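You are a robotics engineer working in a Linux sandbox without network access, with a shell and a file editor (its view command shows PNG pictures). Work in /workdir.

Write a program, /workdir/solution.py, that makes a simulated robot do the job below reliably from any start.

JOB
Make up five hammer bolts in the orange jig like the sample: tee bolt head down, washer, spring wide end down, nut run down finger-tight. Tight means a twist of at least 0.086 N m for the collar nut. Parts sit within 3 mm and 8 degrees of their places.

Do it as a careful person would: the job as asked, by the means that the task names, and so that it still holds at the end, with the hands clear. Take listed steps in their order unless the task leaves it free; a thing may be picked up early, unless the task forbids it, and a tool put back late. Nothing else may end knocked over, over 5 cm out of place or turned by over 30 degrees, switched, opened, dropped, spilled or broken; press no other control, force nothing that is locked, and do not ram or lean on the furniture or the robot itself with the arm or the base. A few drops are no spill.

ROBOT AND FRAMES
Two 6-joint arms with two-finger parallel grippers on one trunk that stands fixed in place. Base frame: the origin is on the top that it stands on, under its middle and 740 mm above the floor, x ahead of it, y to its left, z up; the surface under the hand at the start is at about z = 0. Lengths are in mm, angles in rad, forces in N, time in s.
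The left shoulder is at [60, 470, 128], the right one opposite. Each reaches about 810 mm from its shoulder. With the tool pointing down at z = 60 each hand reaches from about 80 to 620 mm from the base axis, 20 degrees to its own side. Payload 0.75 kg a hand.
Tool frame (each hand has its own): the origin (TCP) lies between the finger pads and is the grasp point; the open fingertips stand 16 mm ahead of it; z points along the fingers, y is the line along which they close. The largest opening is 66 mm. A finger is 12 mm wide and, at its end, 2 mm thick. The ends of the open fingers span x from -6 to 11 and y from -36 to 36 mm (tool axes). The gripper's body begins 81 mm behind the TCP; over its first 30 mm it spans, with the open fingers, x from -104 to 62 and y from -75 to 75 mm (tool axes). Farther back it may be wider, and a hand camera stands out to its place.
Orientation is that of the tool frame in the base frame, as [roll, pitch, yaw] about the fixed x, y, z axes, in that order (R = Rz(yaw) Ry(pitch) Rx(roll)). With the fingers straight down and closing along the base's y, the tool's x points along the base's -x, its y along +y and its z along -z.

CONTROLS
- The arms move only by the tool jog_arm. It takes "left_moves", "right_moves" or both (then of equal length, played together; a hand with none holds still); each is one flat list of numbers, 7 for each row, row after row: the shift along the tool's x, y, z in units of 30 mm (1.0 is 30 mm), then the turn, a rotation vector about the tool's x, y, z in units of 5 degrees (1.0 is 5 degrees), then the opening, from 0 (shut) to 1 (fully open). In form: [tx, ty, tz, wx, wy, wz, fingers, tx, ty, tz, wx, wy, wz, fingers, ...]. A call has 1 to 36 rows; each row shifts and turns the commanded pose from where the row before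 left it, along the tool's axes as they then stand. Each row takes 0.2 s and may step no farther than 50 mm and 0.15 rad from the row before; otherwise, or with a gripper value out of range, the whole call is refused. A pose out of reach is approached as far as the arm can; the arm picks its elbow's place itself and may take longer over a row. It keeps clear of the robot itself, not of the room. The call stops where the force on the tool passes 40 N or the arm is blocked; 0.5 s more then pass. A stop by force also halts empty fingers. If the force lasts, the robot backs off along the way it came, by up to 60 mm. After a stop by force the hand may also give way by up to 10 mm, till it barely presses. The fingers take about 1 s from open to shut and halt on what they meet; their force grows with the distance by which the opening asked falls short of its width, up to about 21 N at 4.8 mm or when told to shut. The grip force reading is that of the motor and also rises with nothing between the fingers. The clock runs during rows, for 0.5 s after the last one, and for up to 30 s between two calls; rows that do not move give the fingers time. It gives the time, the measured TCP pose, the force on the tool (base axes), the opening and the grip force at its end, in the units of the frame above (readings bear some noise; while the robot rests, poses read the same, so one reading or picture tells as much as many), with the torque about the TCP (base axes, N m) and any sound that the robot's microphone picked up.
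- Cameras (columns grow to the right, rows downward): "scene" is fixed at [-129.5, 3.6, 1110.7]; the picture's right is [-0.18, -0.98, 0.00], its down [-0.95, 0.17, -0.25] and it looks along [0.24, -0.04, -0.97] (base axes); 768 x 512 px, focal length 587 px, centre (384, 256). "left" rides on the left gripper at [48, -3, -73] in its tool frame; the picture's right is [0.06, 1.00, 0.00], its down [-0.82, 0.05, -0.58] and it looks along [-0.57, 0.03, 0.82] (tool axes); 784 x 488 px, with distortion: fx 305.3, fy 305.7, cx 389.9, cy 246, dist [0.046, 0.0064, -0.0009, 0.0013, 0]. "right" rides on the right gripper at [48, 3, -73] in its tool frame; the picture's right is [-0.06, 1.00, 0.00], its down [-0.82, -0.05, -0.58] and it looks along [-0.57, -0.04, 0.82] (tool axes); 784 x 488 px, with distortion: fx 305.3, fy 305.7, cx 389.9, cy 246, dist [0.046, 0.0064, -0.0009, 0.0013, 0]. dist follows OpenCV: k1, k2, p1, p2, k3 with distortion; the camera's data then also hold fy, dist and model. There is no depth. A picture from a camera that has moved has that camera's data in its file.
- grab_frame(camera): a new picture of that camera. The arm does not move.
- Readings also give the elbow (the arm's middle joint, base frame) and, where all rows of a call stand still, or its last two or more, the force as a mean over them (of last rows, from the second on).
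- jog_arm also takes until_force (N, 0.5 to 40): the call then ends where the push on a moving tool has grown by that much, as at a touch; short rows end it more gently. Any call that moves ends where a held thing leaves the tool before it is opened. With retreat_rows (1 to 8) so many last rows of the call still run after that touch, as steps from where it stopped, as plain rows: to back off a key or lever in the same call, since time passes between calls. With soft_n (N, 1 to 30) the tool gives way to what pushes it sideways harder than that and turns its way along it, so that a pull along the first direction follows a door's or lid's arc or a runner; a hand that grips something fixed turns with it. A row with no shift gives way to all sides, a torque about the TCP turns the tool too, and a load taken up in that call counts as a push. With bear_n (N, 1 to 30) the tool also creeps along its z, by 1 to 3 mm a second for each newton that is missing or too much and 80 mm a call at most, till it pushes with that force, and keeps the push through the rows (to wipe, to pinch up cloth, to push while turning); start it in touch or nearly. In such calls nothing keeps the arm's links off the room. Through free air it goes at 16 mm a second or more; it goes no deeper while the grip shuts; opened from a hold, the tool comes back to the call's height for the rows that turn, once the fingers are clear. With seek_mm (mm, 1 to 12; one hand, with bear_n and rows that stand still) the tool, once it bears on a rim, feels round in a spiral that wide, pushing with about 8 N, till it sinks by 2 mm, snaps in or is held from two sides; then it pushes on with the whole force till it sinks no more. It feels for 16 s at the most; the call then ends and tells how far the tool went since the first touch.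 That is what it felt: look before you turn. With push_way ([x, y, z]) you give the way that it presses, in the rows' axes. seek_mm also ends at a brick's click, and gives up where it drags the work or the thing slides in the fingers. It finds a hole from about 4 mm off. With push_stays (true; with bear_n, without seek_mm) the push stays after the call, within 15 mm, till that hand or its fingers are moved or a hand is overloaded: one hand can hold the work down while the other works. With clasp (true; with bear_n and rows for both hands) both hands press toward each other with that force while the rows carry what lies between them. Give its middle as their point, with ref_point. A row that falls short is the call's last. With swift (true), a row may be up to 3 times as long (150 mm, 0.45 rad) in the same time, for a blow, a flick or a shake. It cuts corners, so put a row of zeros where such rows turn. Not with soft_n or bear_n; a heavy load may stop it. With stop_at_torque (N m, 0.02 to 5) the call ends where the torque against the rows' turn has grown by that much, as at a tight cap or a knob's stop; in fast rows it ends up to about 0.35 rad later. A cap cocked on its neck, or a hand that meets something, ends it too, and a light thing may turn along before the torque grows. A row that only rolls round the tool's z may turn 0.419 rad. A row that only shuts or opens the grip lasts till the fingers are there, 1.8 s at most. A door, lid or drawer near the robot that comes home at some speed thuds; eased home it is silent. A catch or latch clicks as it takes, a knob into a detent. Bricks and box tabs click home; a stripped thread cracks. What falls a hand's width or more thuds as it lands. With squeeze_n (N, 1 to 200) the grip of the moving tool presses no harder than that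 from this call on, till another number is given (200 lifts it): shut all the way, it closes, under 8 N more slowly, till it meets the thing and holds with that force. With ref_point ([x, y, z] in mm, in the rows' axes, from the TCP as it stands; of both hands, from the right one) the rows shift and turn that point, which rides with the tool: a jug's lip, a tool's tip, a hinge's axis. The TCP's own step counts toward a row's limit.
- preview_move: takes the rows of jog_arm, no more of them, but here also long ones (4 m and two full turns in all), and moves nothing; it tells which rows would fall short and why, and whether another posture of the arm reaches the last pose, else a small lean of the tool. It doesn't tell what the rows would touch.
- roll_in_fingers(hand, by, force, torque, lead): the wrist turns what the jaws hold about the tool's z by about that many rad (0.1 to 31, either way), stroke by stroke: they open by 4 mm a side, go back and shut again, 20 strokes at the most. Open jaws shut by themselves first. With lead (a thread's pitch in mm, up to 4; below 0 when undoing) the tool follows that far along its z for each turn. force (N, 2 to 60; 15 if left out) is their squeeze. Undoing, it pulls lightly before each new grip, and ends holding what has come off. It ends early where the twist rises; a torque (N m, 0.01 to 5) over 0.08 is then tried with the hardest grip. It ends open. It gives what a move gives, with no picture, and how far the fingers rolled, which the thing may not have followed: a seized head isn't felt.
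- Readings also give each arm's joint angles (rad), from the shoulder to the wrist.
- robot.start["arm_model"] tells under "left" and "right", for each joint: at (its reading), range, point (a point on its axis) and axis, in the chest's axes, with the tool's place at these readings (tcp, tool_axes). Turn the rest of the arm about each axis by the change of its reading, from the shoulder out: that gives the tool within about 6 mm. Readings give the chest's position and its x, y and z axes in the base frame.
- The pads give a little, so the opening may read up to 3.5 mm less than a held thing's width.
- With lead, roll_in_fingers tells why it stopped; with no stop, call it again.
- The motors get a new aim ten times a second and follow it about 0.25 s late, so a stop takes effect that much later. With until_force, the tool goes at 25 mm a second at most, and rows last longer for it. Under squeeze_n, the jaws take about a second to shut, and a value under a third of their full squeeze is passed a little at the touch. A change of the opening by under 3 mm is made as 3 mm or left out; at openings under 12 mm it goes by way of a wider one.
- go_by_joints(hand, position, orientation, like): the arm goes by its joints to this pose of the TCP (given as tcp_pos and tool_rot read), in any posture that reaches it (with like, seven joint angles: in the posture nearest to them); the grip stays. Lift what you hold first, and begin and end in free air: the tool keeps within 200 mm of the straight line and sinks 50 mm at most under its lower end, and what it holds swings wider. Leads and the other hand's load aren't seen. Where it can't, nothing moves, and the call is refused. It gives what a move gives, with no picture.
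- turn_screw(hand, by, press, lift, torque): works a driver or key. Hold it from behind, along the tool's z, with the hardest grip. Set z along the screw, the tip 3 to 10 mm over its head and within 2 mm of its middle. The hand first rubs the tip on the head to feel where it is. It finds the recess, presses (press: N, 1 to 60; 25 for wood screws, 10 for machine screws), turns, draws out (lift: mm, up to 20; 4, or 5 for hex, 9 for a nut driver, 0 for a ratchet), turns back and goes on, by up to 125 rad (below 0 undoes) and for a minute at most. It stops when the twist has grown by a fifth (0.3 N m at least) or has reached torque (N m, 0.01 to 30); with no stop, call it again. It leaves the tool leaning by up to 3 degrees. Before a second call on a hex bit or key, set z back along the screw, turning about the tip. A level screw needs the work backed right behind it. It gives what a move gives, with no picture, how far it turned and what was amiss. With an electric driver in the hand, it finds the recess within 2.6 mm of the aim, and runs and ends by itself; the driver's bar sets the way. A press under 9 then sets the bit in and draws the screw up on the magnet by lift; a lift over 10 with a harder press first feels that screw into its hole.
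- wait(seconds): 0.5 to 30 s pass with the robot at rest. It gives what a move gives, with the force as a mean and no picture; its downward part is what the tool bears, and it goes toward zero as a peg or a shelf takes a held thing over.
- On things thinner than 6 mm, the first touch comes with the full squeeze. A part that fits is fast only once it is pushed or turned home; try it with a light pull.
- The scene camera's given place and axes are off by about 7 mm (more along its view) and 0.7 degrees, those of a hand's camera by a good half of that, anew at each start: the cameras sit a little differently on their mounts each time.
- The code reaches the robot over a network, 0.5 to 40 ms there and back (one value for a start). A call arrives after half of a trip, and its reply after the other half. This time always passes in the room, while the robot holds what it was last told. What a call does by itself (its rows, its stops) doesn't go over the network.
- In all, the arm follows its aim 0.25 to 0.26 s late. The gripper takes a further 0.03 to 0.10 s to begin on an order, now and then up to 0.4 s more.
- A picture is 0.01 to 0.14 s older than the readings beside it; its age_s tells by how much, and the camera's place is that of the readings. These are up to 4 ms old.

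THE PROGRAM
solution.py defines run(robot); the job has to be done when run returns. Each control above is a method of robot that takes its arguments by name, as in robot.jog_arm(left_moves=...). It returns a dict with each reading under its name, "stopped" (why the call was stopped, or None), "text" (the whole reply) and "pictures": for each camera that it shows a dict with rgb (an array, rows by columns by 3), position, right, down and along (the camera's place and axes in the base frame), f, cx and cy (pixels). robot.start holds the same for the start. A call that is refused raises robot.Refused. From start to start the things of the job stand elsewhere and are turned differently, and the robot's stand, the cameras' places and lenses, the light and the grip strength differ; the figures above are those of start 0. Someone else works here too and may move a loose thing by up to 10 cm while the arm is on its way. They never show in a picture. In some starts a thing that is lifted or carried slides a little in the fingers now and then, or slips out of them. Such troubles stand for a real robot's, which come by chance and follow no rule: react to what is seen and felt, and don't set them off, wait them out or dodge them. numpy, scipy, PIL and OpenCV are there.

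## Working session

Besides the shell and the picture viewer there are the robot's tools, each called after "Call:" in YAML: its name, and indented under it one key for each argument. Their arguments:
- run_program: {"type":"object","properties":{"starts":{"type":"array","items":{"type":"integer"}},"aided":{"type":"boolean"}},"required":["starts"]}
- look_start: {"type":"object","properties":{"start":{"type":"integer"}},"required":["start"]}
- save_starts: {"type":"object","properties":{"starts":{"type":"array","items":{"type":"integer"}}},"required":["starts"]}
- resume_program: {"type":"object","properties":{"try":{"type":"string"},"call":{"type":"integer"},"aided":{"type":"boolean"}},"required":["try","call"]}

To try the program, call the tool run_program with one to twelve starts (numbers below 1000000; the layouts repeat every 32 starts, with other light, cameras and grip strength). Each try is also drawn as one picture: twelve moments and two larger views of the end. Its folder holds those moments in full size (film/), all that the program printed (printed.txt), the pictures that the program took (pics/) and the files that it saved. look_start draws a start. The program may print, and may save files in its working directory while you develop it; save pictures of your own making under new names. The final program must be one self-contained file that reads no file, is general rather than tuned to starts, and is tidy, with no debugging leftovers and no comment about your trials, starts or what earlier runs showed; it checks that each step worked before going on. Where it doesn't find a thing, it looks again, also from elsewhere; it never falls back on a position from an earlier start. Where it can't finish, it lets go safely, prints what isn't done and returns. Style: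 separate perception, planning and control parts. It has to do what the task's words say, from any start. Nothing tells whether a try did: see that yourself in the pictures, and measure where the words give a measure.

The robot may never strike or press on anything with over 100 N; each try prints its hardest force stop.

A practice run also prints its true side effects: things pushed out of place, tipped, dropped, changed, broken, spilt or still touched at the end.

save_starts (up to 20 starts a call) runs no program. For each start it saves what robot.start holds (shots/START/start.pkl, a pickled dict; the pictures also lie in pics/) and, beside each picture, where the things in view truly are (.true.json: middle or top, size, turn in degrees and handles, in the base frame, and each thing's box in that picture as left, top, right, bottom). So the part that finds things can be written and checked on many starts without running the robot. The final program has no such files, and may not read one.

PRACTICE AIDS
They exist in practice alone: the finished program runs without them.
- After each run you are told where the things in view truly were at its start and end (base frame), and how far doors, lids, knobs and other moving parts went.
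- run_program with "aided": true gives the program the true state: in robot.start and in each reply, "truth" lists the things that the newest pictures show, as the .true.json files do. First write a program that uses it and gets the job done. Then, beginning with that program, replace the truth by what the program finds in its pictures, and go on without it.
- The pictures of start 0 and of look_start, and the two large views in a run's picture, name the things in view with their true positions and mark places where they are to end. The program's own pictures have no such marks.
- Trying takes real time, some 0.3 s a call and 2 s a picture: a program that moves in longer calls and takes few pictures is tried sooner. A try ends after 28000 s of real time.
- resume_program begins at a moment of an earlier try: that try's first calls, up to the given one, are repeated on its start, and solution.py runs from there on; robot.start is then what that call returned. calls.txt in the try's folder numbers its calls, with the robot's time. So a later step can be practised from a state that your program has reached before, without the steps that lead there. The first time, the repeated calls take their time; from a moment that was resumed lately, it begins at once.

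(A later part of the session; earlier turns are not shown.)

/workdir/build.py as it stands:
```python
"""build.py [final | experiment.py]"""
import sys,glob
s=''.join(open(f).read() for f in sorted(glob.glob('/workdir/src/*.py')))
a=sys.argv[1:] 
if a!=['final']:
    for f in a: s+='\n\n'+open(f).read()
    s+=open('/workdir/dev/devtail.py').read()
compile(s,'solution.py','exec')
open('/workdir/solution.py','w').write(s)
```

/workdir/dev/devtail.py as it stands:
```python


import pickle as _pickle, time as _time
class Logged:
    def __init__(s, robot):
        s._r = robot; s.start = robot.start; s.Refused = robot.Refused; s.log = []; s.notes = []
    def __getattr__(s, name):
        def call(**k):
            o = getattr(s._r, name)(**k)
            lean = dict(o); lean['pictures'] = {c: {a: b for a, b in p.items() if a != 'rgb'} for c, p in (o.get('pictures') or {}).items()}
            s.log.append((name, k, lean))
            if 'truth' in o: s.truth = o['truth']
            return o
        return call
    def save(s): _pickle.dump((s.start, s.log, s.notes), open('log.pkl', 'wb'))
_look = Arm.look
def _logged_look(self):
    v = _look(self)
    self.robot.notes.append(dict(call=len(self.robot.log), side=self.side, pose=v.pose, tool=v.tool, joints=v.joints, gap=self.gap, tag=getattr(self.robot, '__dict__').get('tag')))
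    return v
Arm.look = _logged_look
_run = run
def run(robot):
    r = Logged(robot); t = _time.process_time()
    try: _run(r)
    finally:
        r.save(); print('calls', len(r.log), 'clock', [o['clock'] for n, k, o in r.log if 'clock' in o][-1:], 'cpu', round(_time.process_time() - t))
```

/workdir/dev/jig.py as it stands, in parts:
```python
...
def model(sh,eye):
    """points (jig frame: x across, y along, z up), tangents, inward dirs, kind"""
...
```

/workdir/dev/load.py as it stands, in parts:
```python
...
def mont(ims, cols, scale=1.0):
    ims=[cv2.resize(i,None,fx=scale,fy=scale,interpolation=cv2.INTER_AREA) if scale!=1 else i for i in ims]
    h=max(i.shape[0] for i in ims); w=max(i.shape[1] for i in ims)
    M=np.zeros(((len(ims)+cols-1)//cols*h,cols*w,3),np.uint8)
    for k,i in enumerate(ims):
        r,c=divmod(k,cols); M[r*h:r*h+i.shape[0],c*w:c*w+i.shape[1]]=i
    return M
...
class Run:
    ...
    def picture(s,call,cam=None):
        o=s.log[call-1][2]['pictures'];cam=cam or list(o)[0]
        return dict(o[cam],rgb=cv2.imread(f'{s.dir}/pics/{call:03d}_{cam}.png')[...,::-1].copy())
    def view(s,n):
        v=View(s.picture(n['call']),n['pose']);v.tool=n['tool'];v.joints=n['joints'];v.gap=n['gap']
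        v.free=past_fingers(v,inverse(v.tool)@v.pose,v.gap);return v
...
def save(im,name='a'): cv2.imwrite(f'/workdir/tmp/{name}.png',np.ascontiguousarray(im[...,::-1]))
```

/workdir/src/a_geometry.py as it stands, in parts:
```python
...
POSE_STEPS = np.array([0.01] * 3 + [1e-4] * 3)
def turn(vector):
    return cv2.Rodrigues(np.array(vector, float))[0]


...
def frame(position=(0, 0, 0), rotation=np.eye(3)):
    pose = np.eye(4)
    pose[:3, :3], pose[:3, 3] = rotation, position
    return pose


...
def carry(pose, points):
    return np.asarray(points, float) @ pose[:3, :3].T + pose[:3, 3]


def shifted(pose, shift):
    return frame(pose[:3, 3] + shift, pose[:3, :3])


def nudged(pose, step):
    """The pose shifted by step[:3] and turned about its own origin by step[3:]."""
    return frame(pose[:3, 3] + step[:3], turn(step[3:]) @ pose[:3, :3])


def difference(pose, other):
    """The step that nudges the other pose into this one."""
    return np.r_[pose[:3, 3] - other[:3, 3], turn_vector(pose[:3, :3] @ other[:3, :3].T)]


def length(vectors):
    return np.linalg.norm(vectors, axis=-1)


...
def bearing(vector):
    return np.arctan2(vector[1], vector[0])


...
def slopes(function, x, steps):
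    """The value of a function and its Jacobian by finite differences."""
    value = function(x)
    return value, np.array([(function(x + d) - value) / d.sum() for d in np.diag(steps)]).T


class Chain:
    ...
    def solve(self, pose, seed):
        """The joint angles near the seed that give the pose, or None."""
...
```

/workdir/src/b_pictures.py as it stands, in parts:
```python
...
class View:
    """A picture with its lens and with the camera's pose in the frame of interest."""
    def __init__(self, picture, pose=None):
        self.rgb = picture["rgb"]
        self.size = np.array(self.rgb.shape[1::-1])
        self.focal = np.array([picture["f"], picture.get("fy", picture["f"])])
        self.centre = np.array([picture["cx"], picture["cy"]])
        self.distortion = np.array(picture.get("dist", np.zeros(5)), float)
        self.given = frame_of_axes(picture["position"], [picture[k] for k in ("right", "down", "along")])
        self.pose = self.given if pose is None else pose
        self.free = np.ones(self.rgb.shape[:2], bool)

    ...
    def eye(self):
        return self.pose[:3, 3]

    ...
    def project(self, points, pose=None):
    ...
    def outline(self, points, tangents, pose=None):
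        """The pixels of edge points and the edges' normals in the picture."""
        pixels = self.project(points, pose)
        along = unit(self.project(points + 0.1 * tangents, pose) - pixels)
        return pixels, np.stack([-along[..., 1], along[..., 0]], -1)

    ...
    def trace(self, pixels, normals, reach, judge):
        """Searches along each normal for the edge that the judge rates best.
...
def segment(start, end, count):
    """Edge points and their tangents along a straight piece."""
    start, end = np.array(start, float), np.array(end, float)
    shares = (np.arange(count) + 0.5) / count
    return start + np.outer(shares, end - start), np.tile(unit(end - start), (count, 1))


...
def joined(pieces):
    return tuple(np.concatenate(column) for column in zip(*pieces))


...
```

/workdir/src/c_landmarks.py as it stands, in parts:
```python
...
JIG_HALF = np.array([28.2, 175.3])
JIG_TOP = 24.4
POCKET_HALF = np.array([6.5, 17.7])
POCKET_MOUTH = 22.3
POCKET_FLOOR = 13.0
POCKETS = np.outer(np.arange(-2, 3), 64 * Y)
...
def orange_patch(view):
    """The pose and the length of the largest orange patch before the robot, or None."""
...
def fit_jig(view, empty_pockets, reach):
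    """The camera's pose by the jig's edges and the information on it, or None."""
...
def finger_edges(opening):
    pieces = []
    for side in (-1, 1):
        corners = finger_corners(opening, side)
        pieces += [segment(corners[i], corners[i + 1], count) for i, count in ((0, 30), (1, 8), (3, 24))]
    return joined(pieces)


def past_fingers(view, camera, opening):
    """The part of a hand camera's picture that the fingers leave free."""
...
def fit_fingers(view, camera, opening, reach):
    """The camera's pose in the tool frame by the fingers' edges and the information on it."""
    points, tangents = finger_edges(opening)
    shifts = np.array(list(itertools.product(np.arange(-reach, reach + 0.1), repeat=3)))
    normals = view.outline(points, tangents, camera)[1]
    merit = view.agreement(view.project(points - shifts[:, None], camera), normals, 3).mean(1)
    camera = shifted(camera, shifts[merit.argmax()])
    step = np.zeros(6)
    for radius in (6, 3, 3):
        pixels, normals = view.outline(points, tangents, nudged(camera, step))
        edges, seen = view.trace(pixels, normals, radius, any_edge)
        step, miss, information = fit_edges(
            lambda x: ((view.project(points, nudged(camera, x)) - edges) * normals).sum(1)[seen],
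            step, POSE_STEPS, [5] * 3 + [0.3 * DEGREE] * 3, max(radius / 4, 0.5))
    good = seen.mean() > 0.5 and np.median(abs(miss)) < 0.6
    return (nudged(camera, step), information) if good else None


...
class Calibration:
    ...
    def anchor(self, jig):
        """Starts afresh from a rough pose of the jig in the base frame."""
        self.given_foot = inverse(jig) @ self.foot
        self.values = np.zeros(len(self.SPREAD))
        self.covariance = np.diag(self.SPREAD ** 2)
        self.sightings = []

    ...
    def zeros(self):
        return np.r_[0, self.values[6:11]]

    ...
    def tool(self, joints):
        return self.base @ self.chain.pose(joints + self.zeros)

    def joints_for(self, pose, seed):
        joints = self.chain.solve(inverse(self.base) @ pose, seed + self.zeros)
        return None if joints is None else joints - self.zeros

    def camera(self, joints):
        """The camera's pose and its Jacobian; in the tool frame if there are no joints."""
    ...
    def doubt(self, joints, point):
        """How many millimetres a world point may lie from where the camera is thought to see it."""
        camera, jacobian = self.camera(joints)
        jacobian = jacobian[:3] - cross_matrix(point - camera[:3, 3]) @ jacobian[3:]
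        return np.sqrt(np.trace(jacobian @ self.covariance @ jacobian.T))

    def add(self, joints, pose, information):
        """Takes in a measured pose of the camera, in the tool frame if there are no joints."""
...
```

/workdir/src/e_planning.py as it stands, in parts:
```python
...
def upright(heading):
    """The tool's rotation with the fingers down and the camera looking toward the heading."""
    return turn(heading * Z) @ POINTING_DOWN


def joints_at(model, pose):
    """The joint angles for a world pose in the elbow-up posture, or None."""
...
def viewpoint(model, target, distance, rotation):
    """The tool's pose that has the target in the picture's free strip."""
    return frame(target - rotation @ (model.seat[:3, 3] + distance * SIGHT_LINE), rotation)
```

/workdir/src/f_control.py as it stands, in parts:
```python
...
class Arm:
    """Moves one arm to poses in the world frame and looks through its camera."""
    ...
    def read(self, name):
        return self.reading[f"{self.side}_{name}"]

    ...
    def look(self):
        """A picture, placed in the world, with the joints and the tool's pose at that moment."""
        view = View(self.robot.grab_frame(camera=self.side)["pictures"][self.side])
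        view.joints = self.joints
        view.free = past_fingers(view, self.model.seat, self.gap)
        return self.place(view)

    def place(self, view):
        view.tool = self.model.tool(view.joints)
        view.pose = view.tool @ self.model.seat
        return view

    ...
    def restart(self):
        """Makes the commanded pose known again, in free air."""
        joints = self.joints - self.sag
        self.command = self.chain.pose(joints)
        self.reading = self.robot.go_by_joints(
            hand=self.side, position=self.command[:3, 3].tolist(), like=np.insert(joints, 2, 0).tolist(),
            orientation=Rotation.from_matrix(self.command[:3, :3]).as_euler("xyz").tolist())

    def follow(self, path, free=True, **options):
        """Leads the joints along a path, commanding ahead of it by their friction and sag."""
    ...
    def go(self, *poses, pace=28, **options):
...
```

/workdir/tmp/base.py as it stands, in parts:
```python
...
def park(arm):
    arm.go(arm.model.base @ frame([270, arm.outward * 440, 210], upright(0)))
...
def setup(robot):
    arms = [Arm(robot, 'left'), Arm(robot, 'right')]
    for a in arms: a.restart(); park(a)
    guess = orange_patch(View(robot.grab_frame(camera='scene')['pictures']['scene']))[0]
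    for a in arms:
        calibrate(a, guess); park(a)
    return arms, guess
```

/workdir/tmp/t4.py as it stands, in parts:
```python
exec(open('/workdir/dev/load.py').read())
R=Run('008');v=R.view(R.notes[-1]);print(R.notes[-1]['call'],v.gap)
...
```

View /workdir/tmp/a.png

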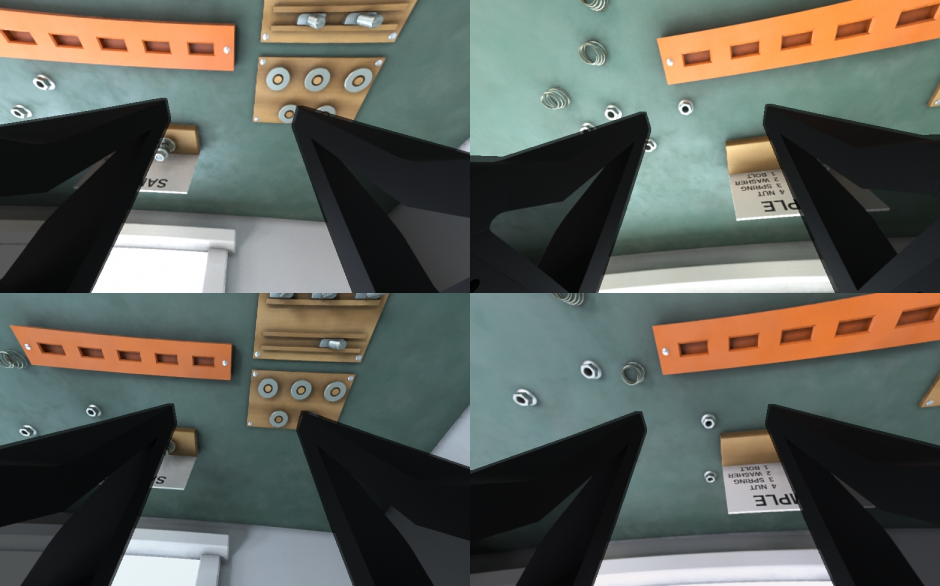

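```bash
cd /workdir; python3 - <<'E'
p='src/b_pictures.py';s=open(p).read()
s=s.replace('self.rgb = picture["rgb"]','self.picture, self.rgb = picture, picture["rgb"]');open(p,'w').write(s)
p='src/c_landmarks.py';s=open(p).read()
s=s.replace('''    points, tangents = finger_edges(opening)
    shifts''','''    view = View(view.picture)
    points, tangents = finger_edges(opening)
    shifts''');open(p,'w').write(s)
p='dev/load.py';s=open(p).read()
s=s.replace("""        return dict(o[cam],rgb=cv2.imread(f'{s.dir}/pics/{call:03d}_{cam}.png')[...,::-1].copy())""","""        k=sum(1 for e in s.log[:call] if cam in e[2]['pictures'])
        f=sorted(glob.glob(f'{s.dir}/pics/*_{cam}.png'),key=lambda f:int(f.split('/')[-1].split('_')[0]))[k]
        return dict(o[cam],rgb=cv2.imread(f)[...,::-1].copy())""");open(p,'w').write(s)
E
cat > tmp/t5.py <<'E'
exec(open('/workdir/dev/load.py').read())
sys.path.insert(0,'/workdir/dev')
# bundle adjustment of the jig's shape
sets=[]
for s in (0,1,2):
    st,LOG=pickle.load(open(f'runs/006_start{s}/log.pkl','rb'))
    class R: start=st
    for side in('left','right'):
        a=Arm(R,side);V=[]
        for e in LOG:
            if e['name']=='grab_frame' and e['side']==side:
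                a.reading=e['last'];v=View(e['out']['pictures'][side]);v.joints=a.joints;V.append(v)
        a.model.add(None,*fit_fingers(V[0],a.model.seat,66,10));keep=a.model.sightings[0]
        for v in V: v.free=past_fingers(v,a.model.seat,66)
        best=None
        for v in V:
            a.place(v);p=orange_patch(v)
            if p and (best is None or abs(p[1]-350)<abs(best[1]-350)): best=(*p,v)
        a.model.anchor(best[0]);a.model.add(*keep)
        V.sort(key=lambda v:length(v.joints-best[2].joints));G=[]
        for v in V:
            a.place(v);d=a.model.doubt(v.joints,np.zeros(3));r=fit_jig(v,POCKETS,2.5*d*305/v.eye[2]+6)
            if r: a.model.add(v.joints,*r);v.fit=r[0];G.append(v)
        print(s,side,len(G),(a.model.values*np.r_[1,1,1,[57.3]*8,1,1,1,[57.3]*3]).round(1))
        sets.append((a,G))
def pts(sh,v):
    w,l,top,px,py,m,pit,bot=sh
    sides=np.r_[v.fit[:2,3],-v.fit[:2,3]]>np.tile(JIG_HALF,2)
    def rect(mid,half,hs,ns):
        c=np.array([[1,-1],[1,1],[-1,1],[-1,-1],[1,-1]])*half+mid
        return joined(segment([*a,z],[*b,z],n) for a,b,z,n in zip(c,c[1:],hs,ns))
    return [rect(np.zeros(2),[w,l],np.where(sides,bot,top),[60,10]*2),joined(rect(np.array([0,i*pit]),[px,py],[m]*4,[11,4]*2) for i in range(-2,3))]
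sh=np.array([28.2,175.3,24.4,6.5,17.7,22.3,64,0.]);n=8
for a,G in sets:
    for v in G:
        v.obs=[]
        for (P,T),j in zip(pts(sh,v),(jig_rim,pocket_rim)):
            u,nn=v.outline(P,T,v.fit);e,ok=v.trace(u,nn,3,j);v.obs.append((e,nn,ok))
def res(v,sh,pose): return np.concatenate([((v.project(P,pose)-e)*nn).sum(1)[ok] for (P,T),(e,nn,ok) in zip(pts(sh,v),v.obs)])
for it in range(4):
    N=n+17*len(sets);H=np.zeros((N,N));g=np.zeros(N);med=[]
    for k,(a,G) in enumerate(sets):
        i=np.r_[np.arange(n),n+17*k+np.arange(17)];ii=i[n:]
        H[ii,ii]+=a.model.SPREAD**-2.;g[ii]+=a.model.values/a.model.SPREAD**2
        _,p,W=a.model.sightings[0];c,J=a.model.camera(None);H[np.ix_(ii,ii)]+=J.T@W@J;g[ii]+=J.T@W@difference(c,p)
        for v in G:
            c,J=a.model.camera(v.joints)
            m,Jm=slopes(lambda x:res(v,sh+x[:n],nudged(c,x[n:])),np.zeros(n+6),np.r_[[.01]*n,POSE_STEPS])
            W=Jm.T/(1+(m/.6)**2)/.35**2;A=W@Jm;b=W@m;med.append(np.median(abs(m)))
            Q=np.linalg.inv(A[n:,n:]+np.diag(a.model.JIG_NOISE**-2.));b=b-A[:,n:]@Q@b[n:];A=A-A[:,n:]@Q@A[n:]
            T=np.zeros((n+6,n+17));T[:n,:n]=np.eye(n);T[n:,n:]=J
            H[np.ix_(i,i)]+=T.T@A@T;g[i]+=T.T@b
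    H[7,7]+=1e9
    d=-np.linalg.solve(H,g);sh=sh+d[:n]
    for k,(a,G) in enumerate(sets): a.model.values=a.model.values+d[n+17*k:n+17*k+17]
    print(sh,np.median(med))
for a,G in sets: print((a.model.values*np.r_[1,1,1,[57.3]*8,1,1,1,[57.3]*3]).round(1))
# residuals by edge class
acc={}
for a,G in sets:
    for v in G:
        c=a.model.camera(v.joints)[0]
        for q,((P,T),(e,nn,ok)) in enumerate(zip(pts(sh,v),v.obs)):
            m=((e-v.project(P,c))*nn).sum(1);out=np.cross(T,Z);face=((c[:3,3]-P)*out).sum(1)/c[2,3]
            for mm,o,f in zip(m[ok],out[ok],face[ok]): acc.setdefault((q,tuple(o[:2].round().astype(int).tolist()),int(np.clip(np.floor(f*4),-2,1))),[]).append(mm)
for k in sorted(acc): print(k,len(acc[k]),np.median(acc[k]).round(2),end=' | ')
E
python3 tmp/t5.py
```

```text
0 left 22 [-33.8  40.8   0.6   0.1   0.4   1.3   0.   -0.5  -1.1  -5.5  -2.3  -4.2   2.    2.8   0.1   0.    0. ]
0 right 24 [ 42.1 -23.9  -0.2  -0.    0.1   3.7  -0.3   0.3   2.8   1.8   4.1   0.7  -1.2  -3.6  -0.4   0.1  -0.1]
1 left 24 [18.5 20.3  2.6 -0.1  0.8  0.9 -0.3  0.   4.9 -0.5 -1.2  1.2 -1.1  4.9  0.1 -0.1  0. ]
1 right 24 [ 17.6 -14.8   0.9  -0.    0.3   2.    0.1  -0.2   1.4   0.1   2.    1.8   0.1   3.2   0.1  -0.1  -0.1]
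2 left 20 [ 1.5  5.5 -1.3  0.2  0.1 -1.2 -0.1 -0.2 -0.8 -0.4  1.4 -0.3 -2.   6.4 -0.2  0.2  0.2]
2 right 24 [ 30.4 -19.7   0.9  -0.1   0.1   4.1  -0.1   0.3   0.9  -1.1   3.8  -3.8   5.    5.    0.9   0.2  -0.2]
[ 28.19 175.35  24.61   6.51  17.71  22.41  64.04  -0.  ] 0.2068556911094295
[ 28.18 175.36  24.63   6.51  17.71  22.42  64.05  -0.  ] 0.20687156618349223
[ 28.18 175.36  24.63   6.51  17.71  22.42  64.05  -0.  ] 0.20897766472690732
[ 28.18 175.36  24.64   6.51  17.71  22.42  64.05  -0.  ] 0.20824715598877075
[-33.7  40.8   0.7   0.    0.4   1.3   0.1  -0.4  -1.2  -5.5  -2.3  -4.2   2.    2.7   0.1   0.    0. ]
[ 41.9 -23.9  -0.2   0.1  -0.    3.7  -0.3   0.3   2.8   1.8   4.1   0.7  -1.2  -3.7  -0.4   0.1  -0.1]
[19.2 20.1  2.7 -0.4  0.7  0.8  0.   0.   4.9 -0.6 -1.1  1.3 -1.2  4.9  0.1 -0.1  0. ]
[ 17.4 -14.8   0.9   0.    0.2   2.    0.2  -0.2   1.4   0.1   2.    1.8   0.1   3.    0.1  -0.1  -0.1]
[ 1.5  5.8 -1.3  0.2  0.1 -1.2 -0.2 -0.2 -0.9 -0.4  1.4 -0.3 -2.   6.4 -0.2  0.2  0.2]
[ 30.2 -19.7   0.8  -0.1   0.1   4.1  -0.1   0.3   0.9  -1.1   3.9  -3.7   4.9   4.9   0.9   0.2  -0.3]
(0, (-1, 0), -2) 134 0.21 | (0, (-1, 0), -1) 406 0.11 | (0, (-1, 0), 0) 1826 0.0 | (0, (-1, 0), 1) 1091 0.0 | (0, (0, -1), -2) 323 0.01 | (0, (0, -1), -1) 68 -0.34 | (0, (0, 1), -2) 334 0.01 | (0, (0, 1), -1) 135 0.16 | (0, (0, 1), 0) 49 -0.34 | (0, (0, 1), 1) 60 0.04 | (0, (1, 0), -2) 3360 -0.01 | (0, (1, 0), -1) 648 0.02 | (0, (1, 0), 0) 142 -0.22 | (1, (-1, 0), -1) 568 -0.03 | (1, (-1, 0), 0) 1979 0.08 | (1, (-1, 0), 1) 2198 0.0 | (1, (0, -1), -2) 661 0.01 | (1, (0, -1), -1) 334 -0.27 | (1, (0, -1), 0) 306 0.1 | (1, (0, -1), 1) 532 0.32 | (1, (0, 1), -2) 626 -0.03 | (1, (0, 1), -1) 369 -0.05 | (1, (0, 1), 0) 296 0.02 | (1, (0, 1), 1) 504 -0.12 | (1, (1, 0), -2) 3173 0.01 | (1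, (1, 0), -1) 1605 -0.08 | (1, (1, 0), 0) 452 0.05 | 
```

```bash
cd /workdir; sed -i 's/^JIG_TOP = 24.4/JIG_TOP = 24.6/; s/^POCKET_MOUTH = 22.3/POCKET_MOUTH = 22.4/' src/c_landmarks.py
cat >> tmp/base.py <<'E'
def sweep(arm):
    for x, lean in ((555, -0.35), (440, -0.15), (325, 0), (210, 0), (95, 0.15), (-20, 0.3)):
        b = arm.model.base
        pose = viewpoint(arm.model, carry(b, [x, arm.outward * 230, 0]), 330, b[:3, :3] @ turn(lean * Y) @ upright(0))
        if joints_at(arm.model, pose) is None: print('no sweep', x); continue
        arm.go(pose); yield arm.look()
E
cat > tmp/x1.py <<'E'
VERB = False
def run(robot):
    arms, guess = setup(robot)
    things = {}
    def note():
        for t in robot.truth: things[tuple(t['centre'])] = t
    rng = np.random.default_rng(0)
    for a in arms:
        robot.tag = 'sweep'
        for v in sweep(a): note()
        a.go(a.model.base @ frame([200, a.outward * 250, 250], upright(0)))
        for c, t in sorted(things.items()):
            if (t['name'] in ('tee bolt', 'wide washer')) != (a.outward > 0): continue
            p = carry(a.model.base, c) * [1, 1, 0]; h = bearing(p - a.model.shoulder)
            near = length((p - a.model.shoulder)[:2]) < 230 or length(c[:2]) < 200
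            if near or c[0] > 430: z = 135
            else: z = 95
            pose = frame(p + z * Z, upright(h + rng.uniform(-1, 1)))
            if joints_at(a.model, shifted(pose, (150 - z) * Z)) is None or length(c[:2]) < 160: print('skip', c); continue
            stop = a.go(shifted(a.pose, (150 - a.pose[2, 3]) * Z), shifted(pose, (150 - z) * Z), pose)
            if stop: print(stop); a.restart()
            robot.tag = ('hover', t); a.look()
            if z == 95 and t['name'] != 'tee bolt':
                low = frame(p + (t['foot_top_z'][1] + 26) * Z, pose[:3, :3])
                a.go(low, pace=12); out = [difference(a.pose, low)[:3].round(1)]
                if c[1] > 250 or t['name'] == 'cone spring':
                    for k in range(2):
                        a.follow([a.model.joints_for(low, a.joints)]); out.append(difference(a.pose, low)[:3].round(1))
                    robot.notes.append(dict(tag='settle', out=out, sag=a.sag.copy(), r=length((p - a.model.shoulder)[:2])))
                robot.tag = ('low', t); a.look()
        a.go(shifted(a.pose, (160 - a.pose[2, 3]) * Z)); park(a)
    robot.notes.append(dict(tag='things', things=list(things.values()), bases=[a.model.base for a in arms]))
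E
python3 build.py tmp/base.py tmp/x1.py
```

```text
(no output)
```

Call:
run_program:
  starts: [22,10]
  aided: true

```text
start 22: the program ran to its end; ended at 319 s after 158 calls; force stops 0; side effects: none; picture: runs/009_start22/film.png
truly, at the start (base frame, mm): tee bolt middle [215.0, 345.0, 32.0], turned -90.0 degrees; wide washer middle [350.0, 345.0, 20.0], turned -90.0 degrees; cone spring middle [167.0, -147.0, 12.0], turned -56.0 degrees; tee bolt middle [215.0, 285.0, 32.0], turned -90.0 degrees; wide washer middle [350.0, 285.0, 20.0], turned -90.0 degrees; cone spring middle [159.0, -207.0, 12.0], turned 5.0 degrees; tee bolt middle [215.0, 225.0, 32.0], turned -90.0 degrees; wide washer middle [350.0, 225.0, 20.0], turned -90.0 degrees; tee bolt middle [275.0, 315.0, 32.0], turned -90.0 degrees; wide washer middle [410.0, 315.0, 20.0], turned -90.0 degrees; cone spring middle [344.0, -253.0, 12.0], turned 112.0 degrees; tee bolt middle [150.0, 194.0, 6.0], turned 128.0 degrees; wide washer middle [410.0, 255.0, 20.0], turned -90.0 degrees; cone spring middle [309.0, -327.0, 12.0], turned -158.0 degrees; collar nut middle [418.0, -210.0, 7.0], turned 73.0 degrees; collar nut middle [401.0, -275.0, 7.0], turned 126.0 degrees
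truly, at the end (base frame, mm): tee bolt middle [215.0, 345.0, 32.0], turned -90.0 degrees; wide washer middle [350.0, 345.0, 20.0], turned -90.0 degrees; cone spring middle [167.0, -147.0, 12.0], turned -56.0 degrees; tee bolt middle [215.0, 285.0, 32.0], turned -90.0 degrees; wide washer middle [350.0, 285.0, 20.0], turned -90.0 degrees; cone spring middle [159.0, -207.0, 12.0], turned 5.0 degrees; tee bolt middle [215.0, 225.0, 32.0], turned -90.0 degrees; wide washer middle [350.0, 225.0, 20.0], turned -90.0 degrees; cone spring middle [204.0, -345.0, 12.0], turned 13.0 degrees; tee bolt middle [275.0, 315.0, 32.0], turned -90.0 degrees; wide washer middle [410.0, 315.0, 20.0], turned -90.0 degrees; cone spring middle [344.0, -253.0, 12.0], turned 112.0 degrees; tee bolt middle [150.0, 194.0, 6.0], turned 128.0 degrees; wide washer middle [410.0, 255.0, 20.0], turned -90.0 degrees; cone spring middle [309.0, -327.0, 12.0], turned -158.0 degrees; collar nut middle [401.0, -275.0, 7.0], turned 126.0 degrees
left [-6.6  2.  -0.5  0.4 -0.2 -1.1  0.2 -0.4 -1.5 -1.   0.5  2.3  3.9 -1.4 -0.5  0.2  0.1]
right [-1.7 -2.3 -0.7  0.  -0.4 -1.9  0.3  0.   1.4 -0.3 -1.7  1.9  0.3 -3.1 -0.4  0.3 -0.1]
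stopped in row 8 (left hand): the arm was blocked; the commanded pose is now the measured one
calls 158 clock [318.9] cpu 7

start 10: the program crashed; ended at 70 s after 29 calls; force stops 0; side effects: none; picture: runs/009_start10/film.png
truly, at the start (base frame, mm): tee bolt middle [215.0, 445.0, 32.0], turned -90.0 degrees; wide washer middle [350.0, 445.0, 20.0], turned -90.0 degrees; cone spring middle [109.0, -147.0, 12.0], turned -72.0 degrees; tee bolt middle [215.0, 385.0, 32.0], turned -90.0 degrees; wide washer middle [350.0, 385.0, 20.0], turned -90.0 degrees; cone spring middle [178.0, -174.0, 12.0], turned -57.0 degrees; tee bolt middle [69.0, 266.0, 26.0], turned -61.0 degrees; wide washer middle [350.0, 325.0, 20.0], turned -90.0 degrees; cone spring middle [142.0, -292.0, 12.0], turned 30.0 degrees; tee bolt middle [275.0, 415.0, 32.0], turned -90.0 degrees; wide washer middle [410.0, 415.0, 20.0], turned -90.0 degrees; cone spring middle [290.0, -153.0, 12.0], turned 97.0 degrees; tee bolt middle [275.0, 355.0, 32.0], turned -90.0 degrees; wide washer middle [410.0, 355.0, 20.0], turned -90.0 degrees; cone spring middle [219.0, -248.0, 12.0], turned -154.0 degrees; collar nut middle [464.0, -94.0, 7.0], turned 107.0 degrees
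truly, at the end (base frame, mm): tee bolt middle [215.0, 445.0, 32.0], turned -90.0 degrees; wide washer middle [350.0, 445.0, 20.0], turned -90.0 degrees; cone spring middle [109.0, -147.0, 12.0], turned -72.0 degrees; tee bolt middle [215.0, 385.0, 32.0], turned -90.0 degrees; wide washer middle [350.0, 385.0, 20.0], turned -90.0 degrees; cone spring middle [178.0, -174.0, 12.0], turned -57.0 degrees; tee bolt middle [69.0, 266.0, 26.0], turned -61.0 degrees; wide washer middle [350.0, 325.0, 20.0], turned -90.0 degrees; tee bolt middle [275.0, 415.0, 32.0], turned -90.0 degrees; wide washer middle [410.0, 415.0, 20.0], turned -90.0 degrees; cone spring middle [290.0, -153.0, 12.0], turned 97.0 degrees; tee bolt middle [275.0, 355.0, 32.0], turned -90.0 degrees; wide washer middle [410.0, 355.0, 20.0], turned -90.0 degrees; cone spring middle [219.0, -248.0, 12.0], turned -154.0 degrees; collar nut middle [464.0, -94.0, 7.0], turned 107.0 degrees; collar nut middle [352.0, -141.0, 7.0], turned 145.0 degrees
left [15.  19.8  1.5  0.1  1.2 -3.2 -0.6 -0.5  2.4 -1.2  2.9 -1.4 -1.8  1.   0.5 -0.   0.3]
calls 29 clock [70.4] cpu 2
Traceback (most recent call last):
  File "solution.py", line 766, in run
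    try: _run(r)
         ~~~~^^^
  File "solution.py", line 712, in run
    arms, guess = setup(robot)
                  ~~~~~^^^^^^^
  File "solution.py", line 700, in setup
    calibrate(a, guess); park(a)
    ~~~~~~~~~^^^^^^^^^^
  File "solution.py", line 672, in calibrate
    arm.go(viewpoint(arm.model, s * 110 * Y, 330, upright(0)))
    ~~~~~~^^^^^^^^^^^^^^^^^^^^^^^^^^^^^^^^^^^^^^^^^^^^^^^^^^^^
  File "solution.py", line 636, in go
    raise Setback(f"a pose is beyond the {self.side} arm's reach")
<run_path>.Setback: a pose is beyond the right arm's reach
```

```bash
cd /workdir; cat > tmp/t6.py <<'E'
exec(open('/workdir/dev/load.py').read())
R=Run('009_start22')
for i,(n,k,o) in enumerate(R.log):
    if o.get('stopped'):
        print(i,R.log[i-2][2]['left_tcp_pos'],R.log[i-2][2]['left_joint angles'],o['left_tcp_pos'],o['left_joint angles'],o['left_wrist_force']);print(np.reshape(k['left_moves'],(-1,7))[:12])
for n in R.notes:
    if n['tag']=='settle': print(int(n['r']),*n['out'],(n['sag']*1e3).round())
save(mont([R.view(n).rgb[:330] for n in R.notes if n['tag']=='sweep'],3,.66))
E
python3 tmp/t6.py
```

```text
72 [207.6, 286.0, 95.6] [0.871, -0.284, 0.0, 2.332, 0.031, 1.112, -0.93] [211.7, 337.8, 133.7] [0.705, -0.422, 0.0, 2.309, 0.014, 1.332, -0.956] [3.6, 1.3, 0.5]
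[[-0.04  0.02 -0.7  -0.16 -0.11  0.02  1.  ]
 [-0.01 -0.02 -0.76  0.01 -0.01  0.03  1.  ]
 [-0.01 -0.02 -0.53  0.   -0.    0.02  1.  ]
 [ 0.47 -0.12  0.09  0.09  0.05 -0.32  1.  ]
 [ 0.59 -0.09  0.   -0.01 -0.02 -0.5   1.  ]
 [ 0.56 -0.12  0.   -0.01 -0.02 -0.49  1.  ]
 [ 0.37 -0.09  0.   -0.01 -0.01 -0.33  1.  ]
 [-0.01  0.05  0.5  -0.06 -0.04 -0.02  1.  ]
 [ 0.    0.    0.    0.    0.    0.    1.  ]
 [-0.03  0.02  0.05  0.11  0.09 -0.02  1.  ]]
344 [ 0.1  0.7 -0.1] [-0.   0.9 -0.2] [ 0.1  0.7 -0.2] [-3. 12.  5.  1.  1. -5.]
315 [ 0.2 -0.5  0.2] [-0.6  0.7 -0.6] [-0.7  0.  -0.4] [-0. 15.  4. -1. -0. -2.]
410 [-1.7  0.7 -0.5] [ 0.1  0.8 -1.4] [ 0.  -0.5 -1. ] [ 0. 15.  6. -1. -2. -2.]
382 [-0.7  0.5 -0.1] [ 0.1  0.5 -0.7] [-0.9  0.1 -0. ] [-1. 13.  8.  0. -0. -2.]
281 [ 0.4  0.9 -0.3] [ 0.7  0.8 -0.3] [ 0.6  0.4 -0.3] [ 7. 10. 11. -3. -8.  6.]
340 [-0.5 -0.1 -0.4] [ 0.6  1.  -0.4] [-0.1 -0.9 -0.3] [ 7. 12. 11. -4. -9.  3.]
287 [ 0.5  0.5 -0.2] [ 0.1  0.3 -0.3] [ 0.1  0.4 -0.4] [ 4. 12.  9. -0. -8. -2.]
358 [0. 0. 1.] [ 0.  -0.3  0.4] [-1.  -0.2 -1.3] [ 4. 10. 10. -1. -8. -1.]
```

View /workdir/tmp/a.png

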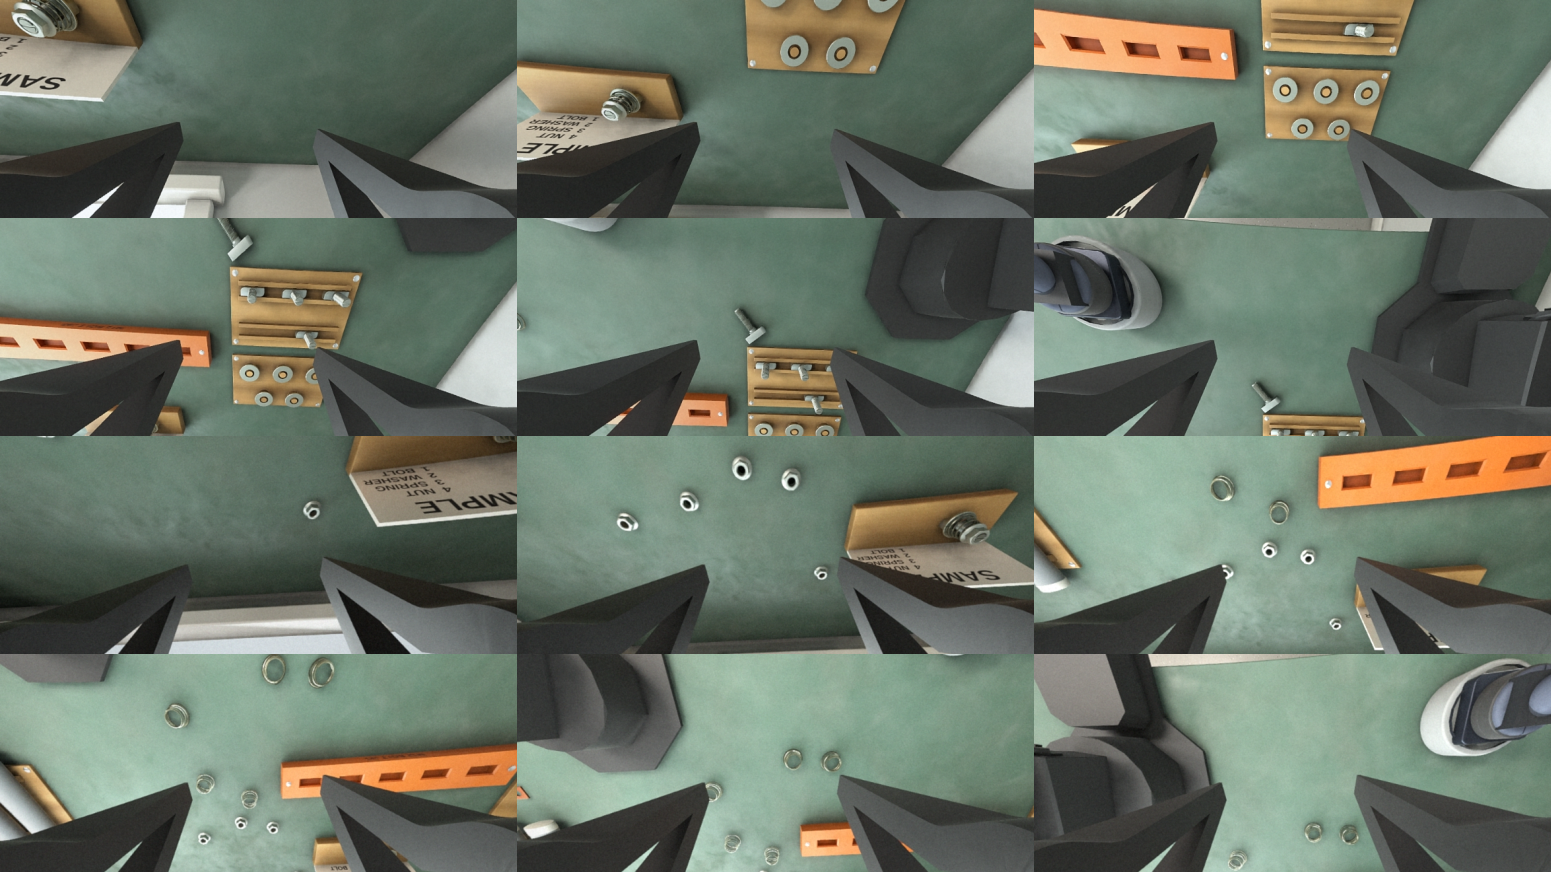

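```bash
cd /workdir; cat > tmp/t6.py <<'E'
exec(open('/workdir/dev/load.py').read())
R=Run('009_start22')
print(R.log[72][2]['text'][:420]);print(R.log[70][2]['clock'],R.log[73][1],R.log[73][2]['left_tcp_pos'])
print([n['tool'][:3,3] for n in R.notes if n.get('call') in (72,75)])
ims=[]
for n in R.notes:
    if n['tag'][0] in('hover','low'):
        v=R.view(n);t=n['tag'][1];p=v.project(v.tool[:3,3]*[1,1,0]+t['centre'][2]*Z).astype(int)
        h=55 if n['tag'][0]=='hover' else 90
        im=cv2.getRectSubPix(v.rgb,(2*h,2*h),(float(p[0]),float(p[1])));ims.append(cv2.resize(im,(230,230),interpolation=cv2.INTER_CUBIC))
save(mont(ims,7))
E
python3 tmp/t6.py
```

```text
clock: 170.4
left_tcp_pos: [211.7, 337.8, 133.7]
left_tool_rot: [-3.07, -0.033, 1.483]
left_wrist_force: [3.6, 1.3, 0.5]
left_torque: [-0.01, -0.19, 0.0]
left_gripper_width: 66.0
left_grasp_force: 0.1
left_joint angles: [0.705, -0.422, 0.0, 2.309, 0.014, 1.332, -0.956]
left_elbow: [8.2, 513.8, 426.0]
right_tcp_pos: [267.8, -445.5, 213.6]
right_tool_rot: [-3.12, 0.019, 3.119]
right_wrist_force: [1.0, 0.1, -0.1]
right_
168.0 {'hand': 'left', 'position': [211.99087120551107, 337.3398660292045, 136.69919090373526], 'like': [0.7012706486265472, -0.43476933531571815, 0.0, 2.3066164264495814, 0.016895146356427887, 1.331892148282685, -0.9602627327727878], 'orientation': [-3.0813298887042113, -0.02174447239433941, 1.4848015659068365]} [210.9, 337.7, 133.6]
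[array([-101.79,  302.5 ,   95.36]), array([-97.81, 355.61, 133.82])]Traceback (most recent call last):
  File "/workdir/tmp/t6.py", line 7, in <module>
    if n['tag'][0] in('hover','low'):
       ~~~~~~~~^^^
TypeError: 'NoneType' object is not subscriptable
```

View /workdir/tmp/a.png

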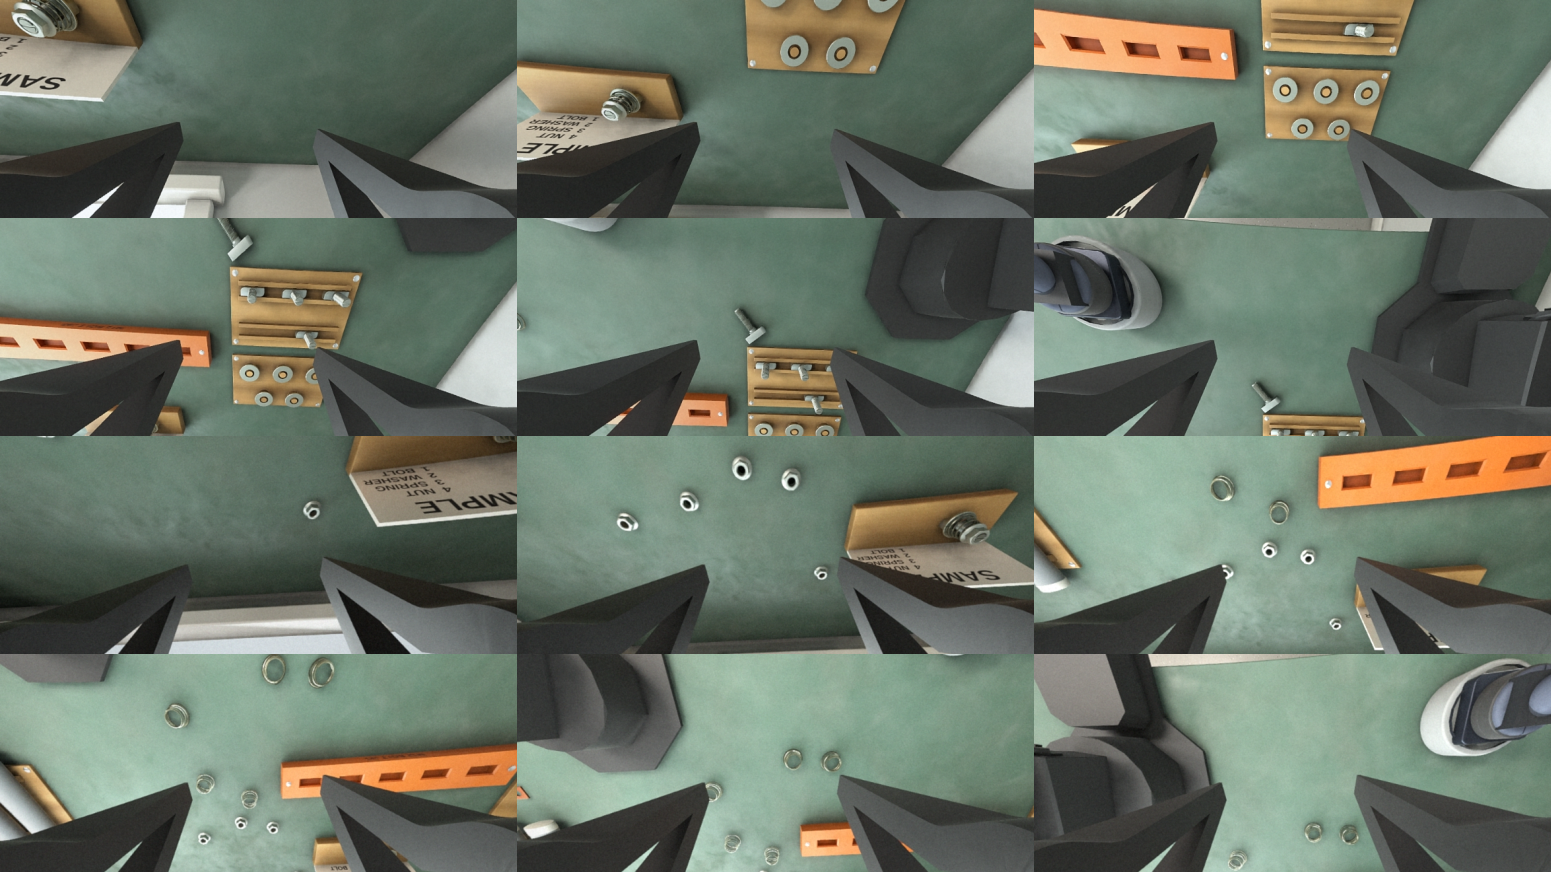

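```bash
cd /workdir; sed -i "s/if n\['tag'\]\[0\] in/if n['tag'] and n['tag'][0] in/" tmp/t6.py; python3 tmp/t6.py >/dev/null
```

```text
(no output)
```

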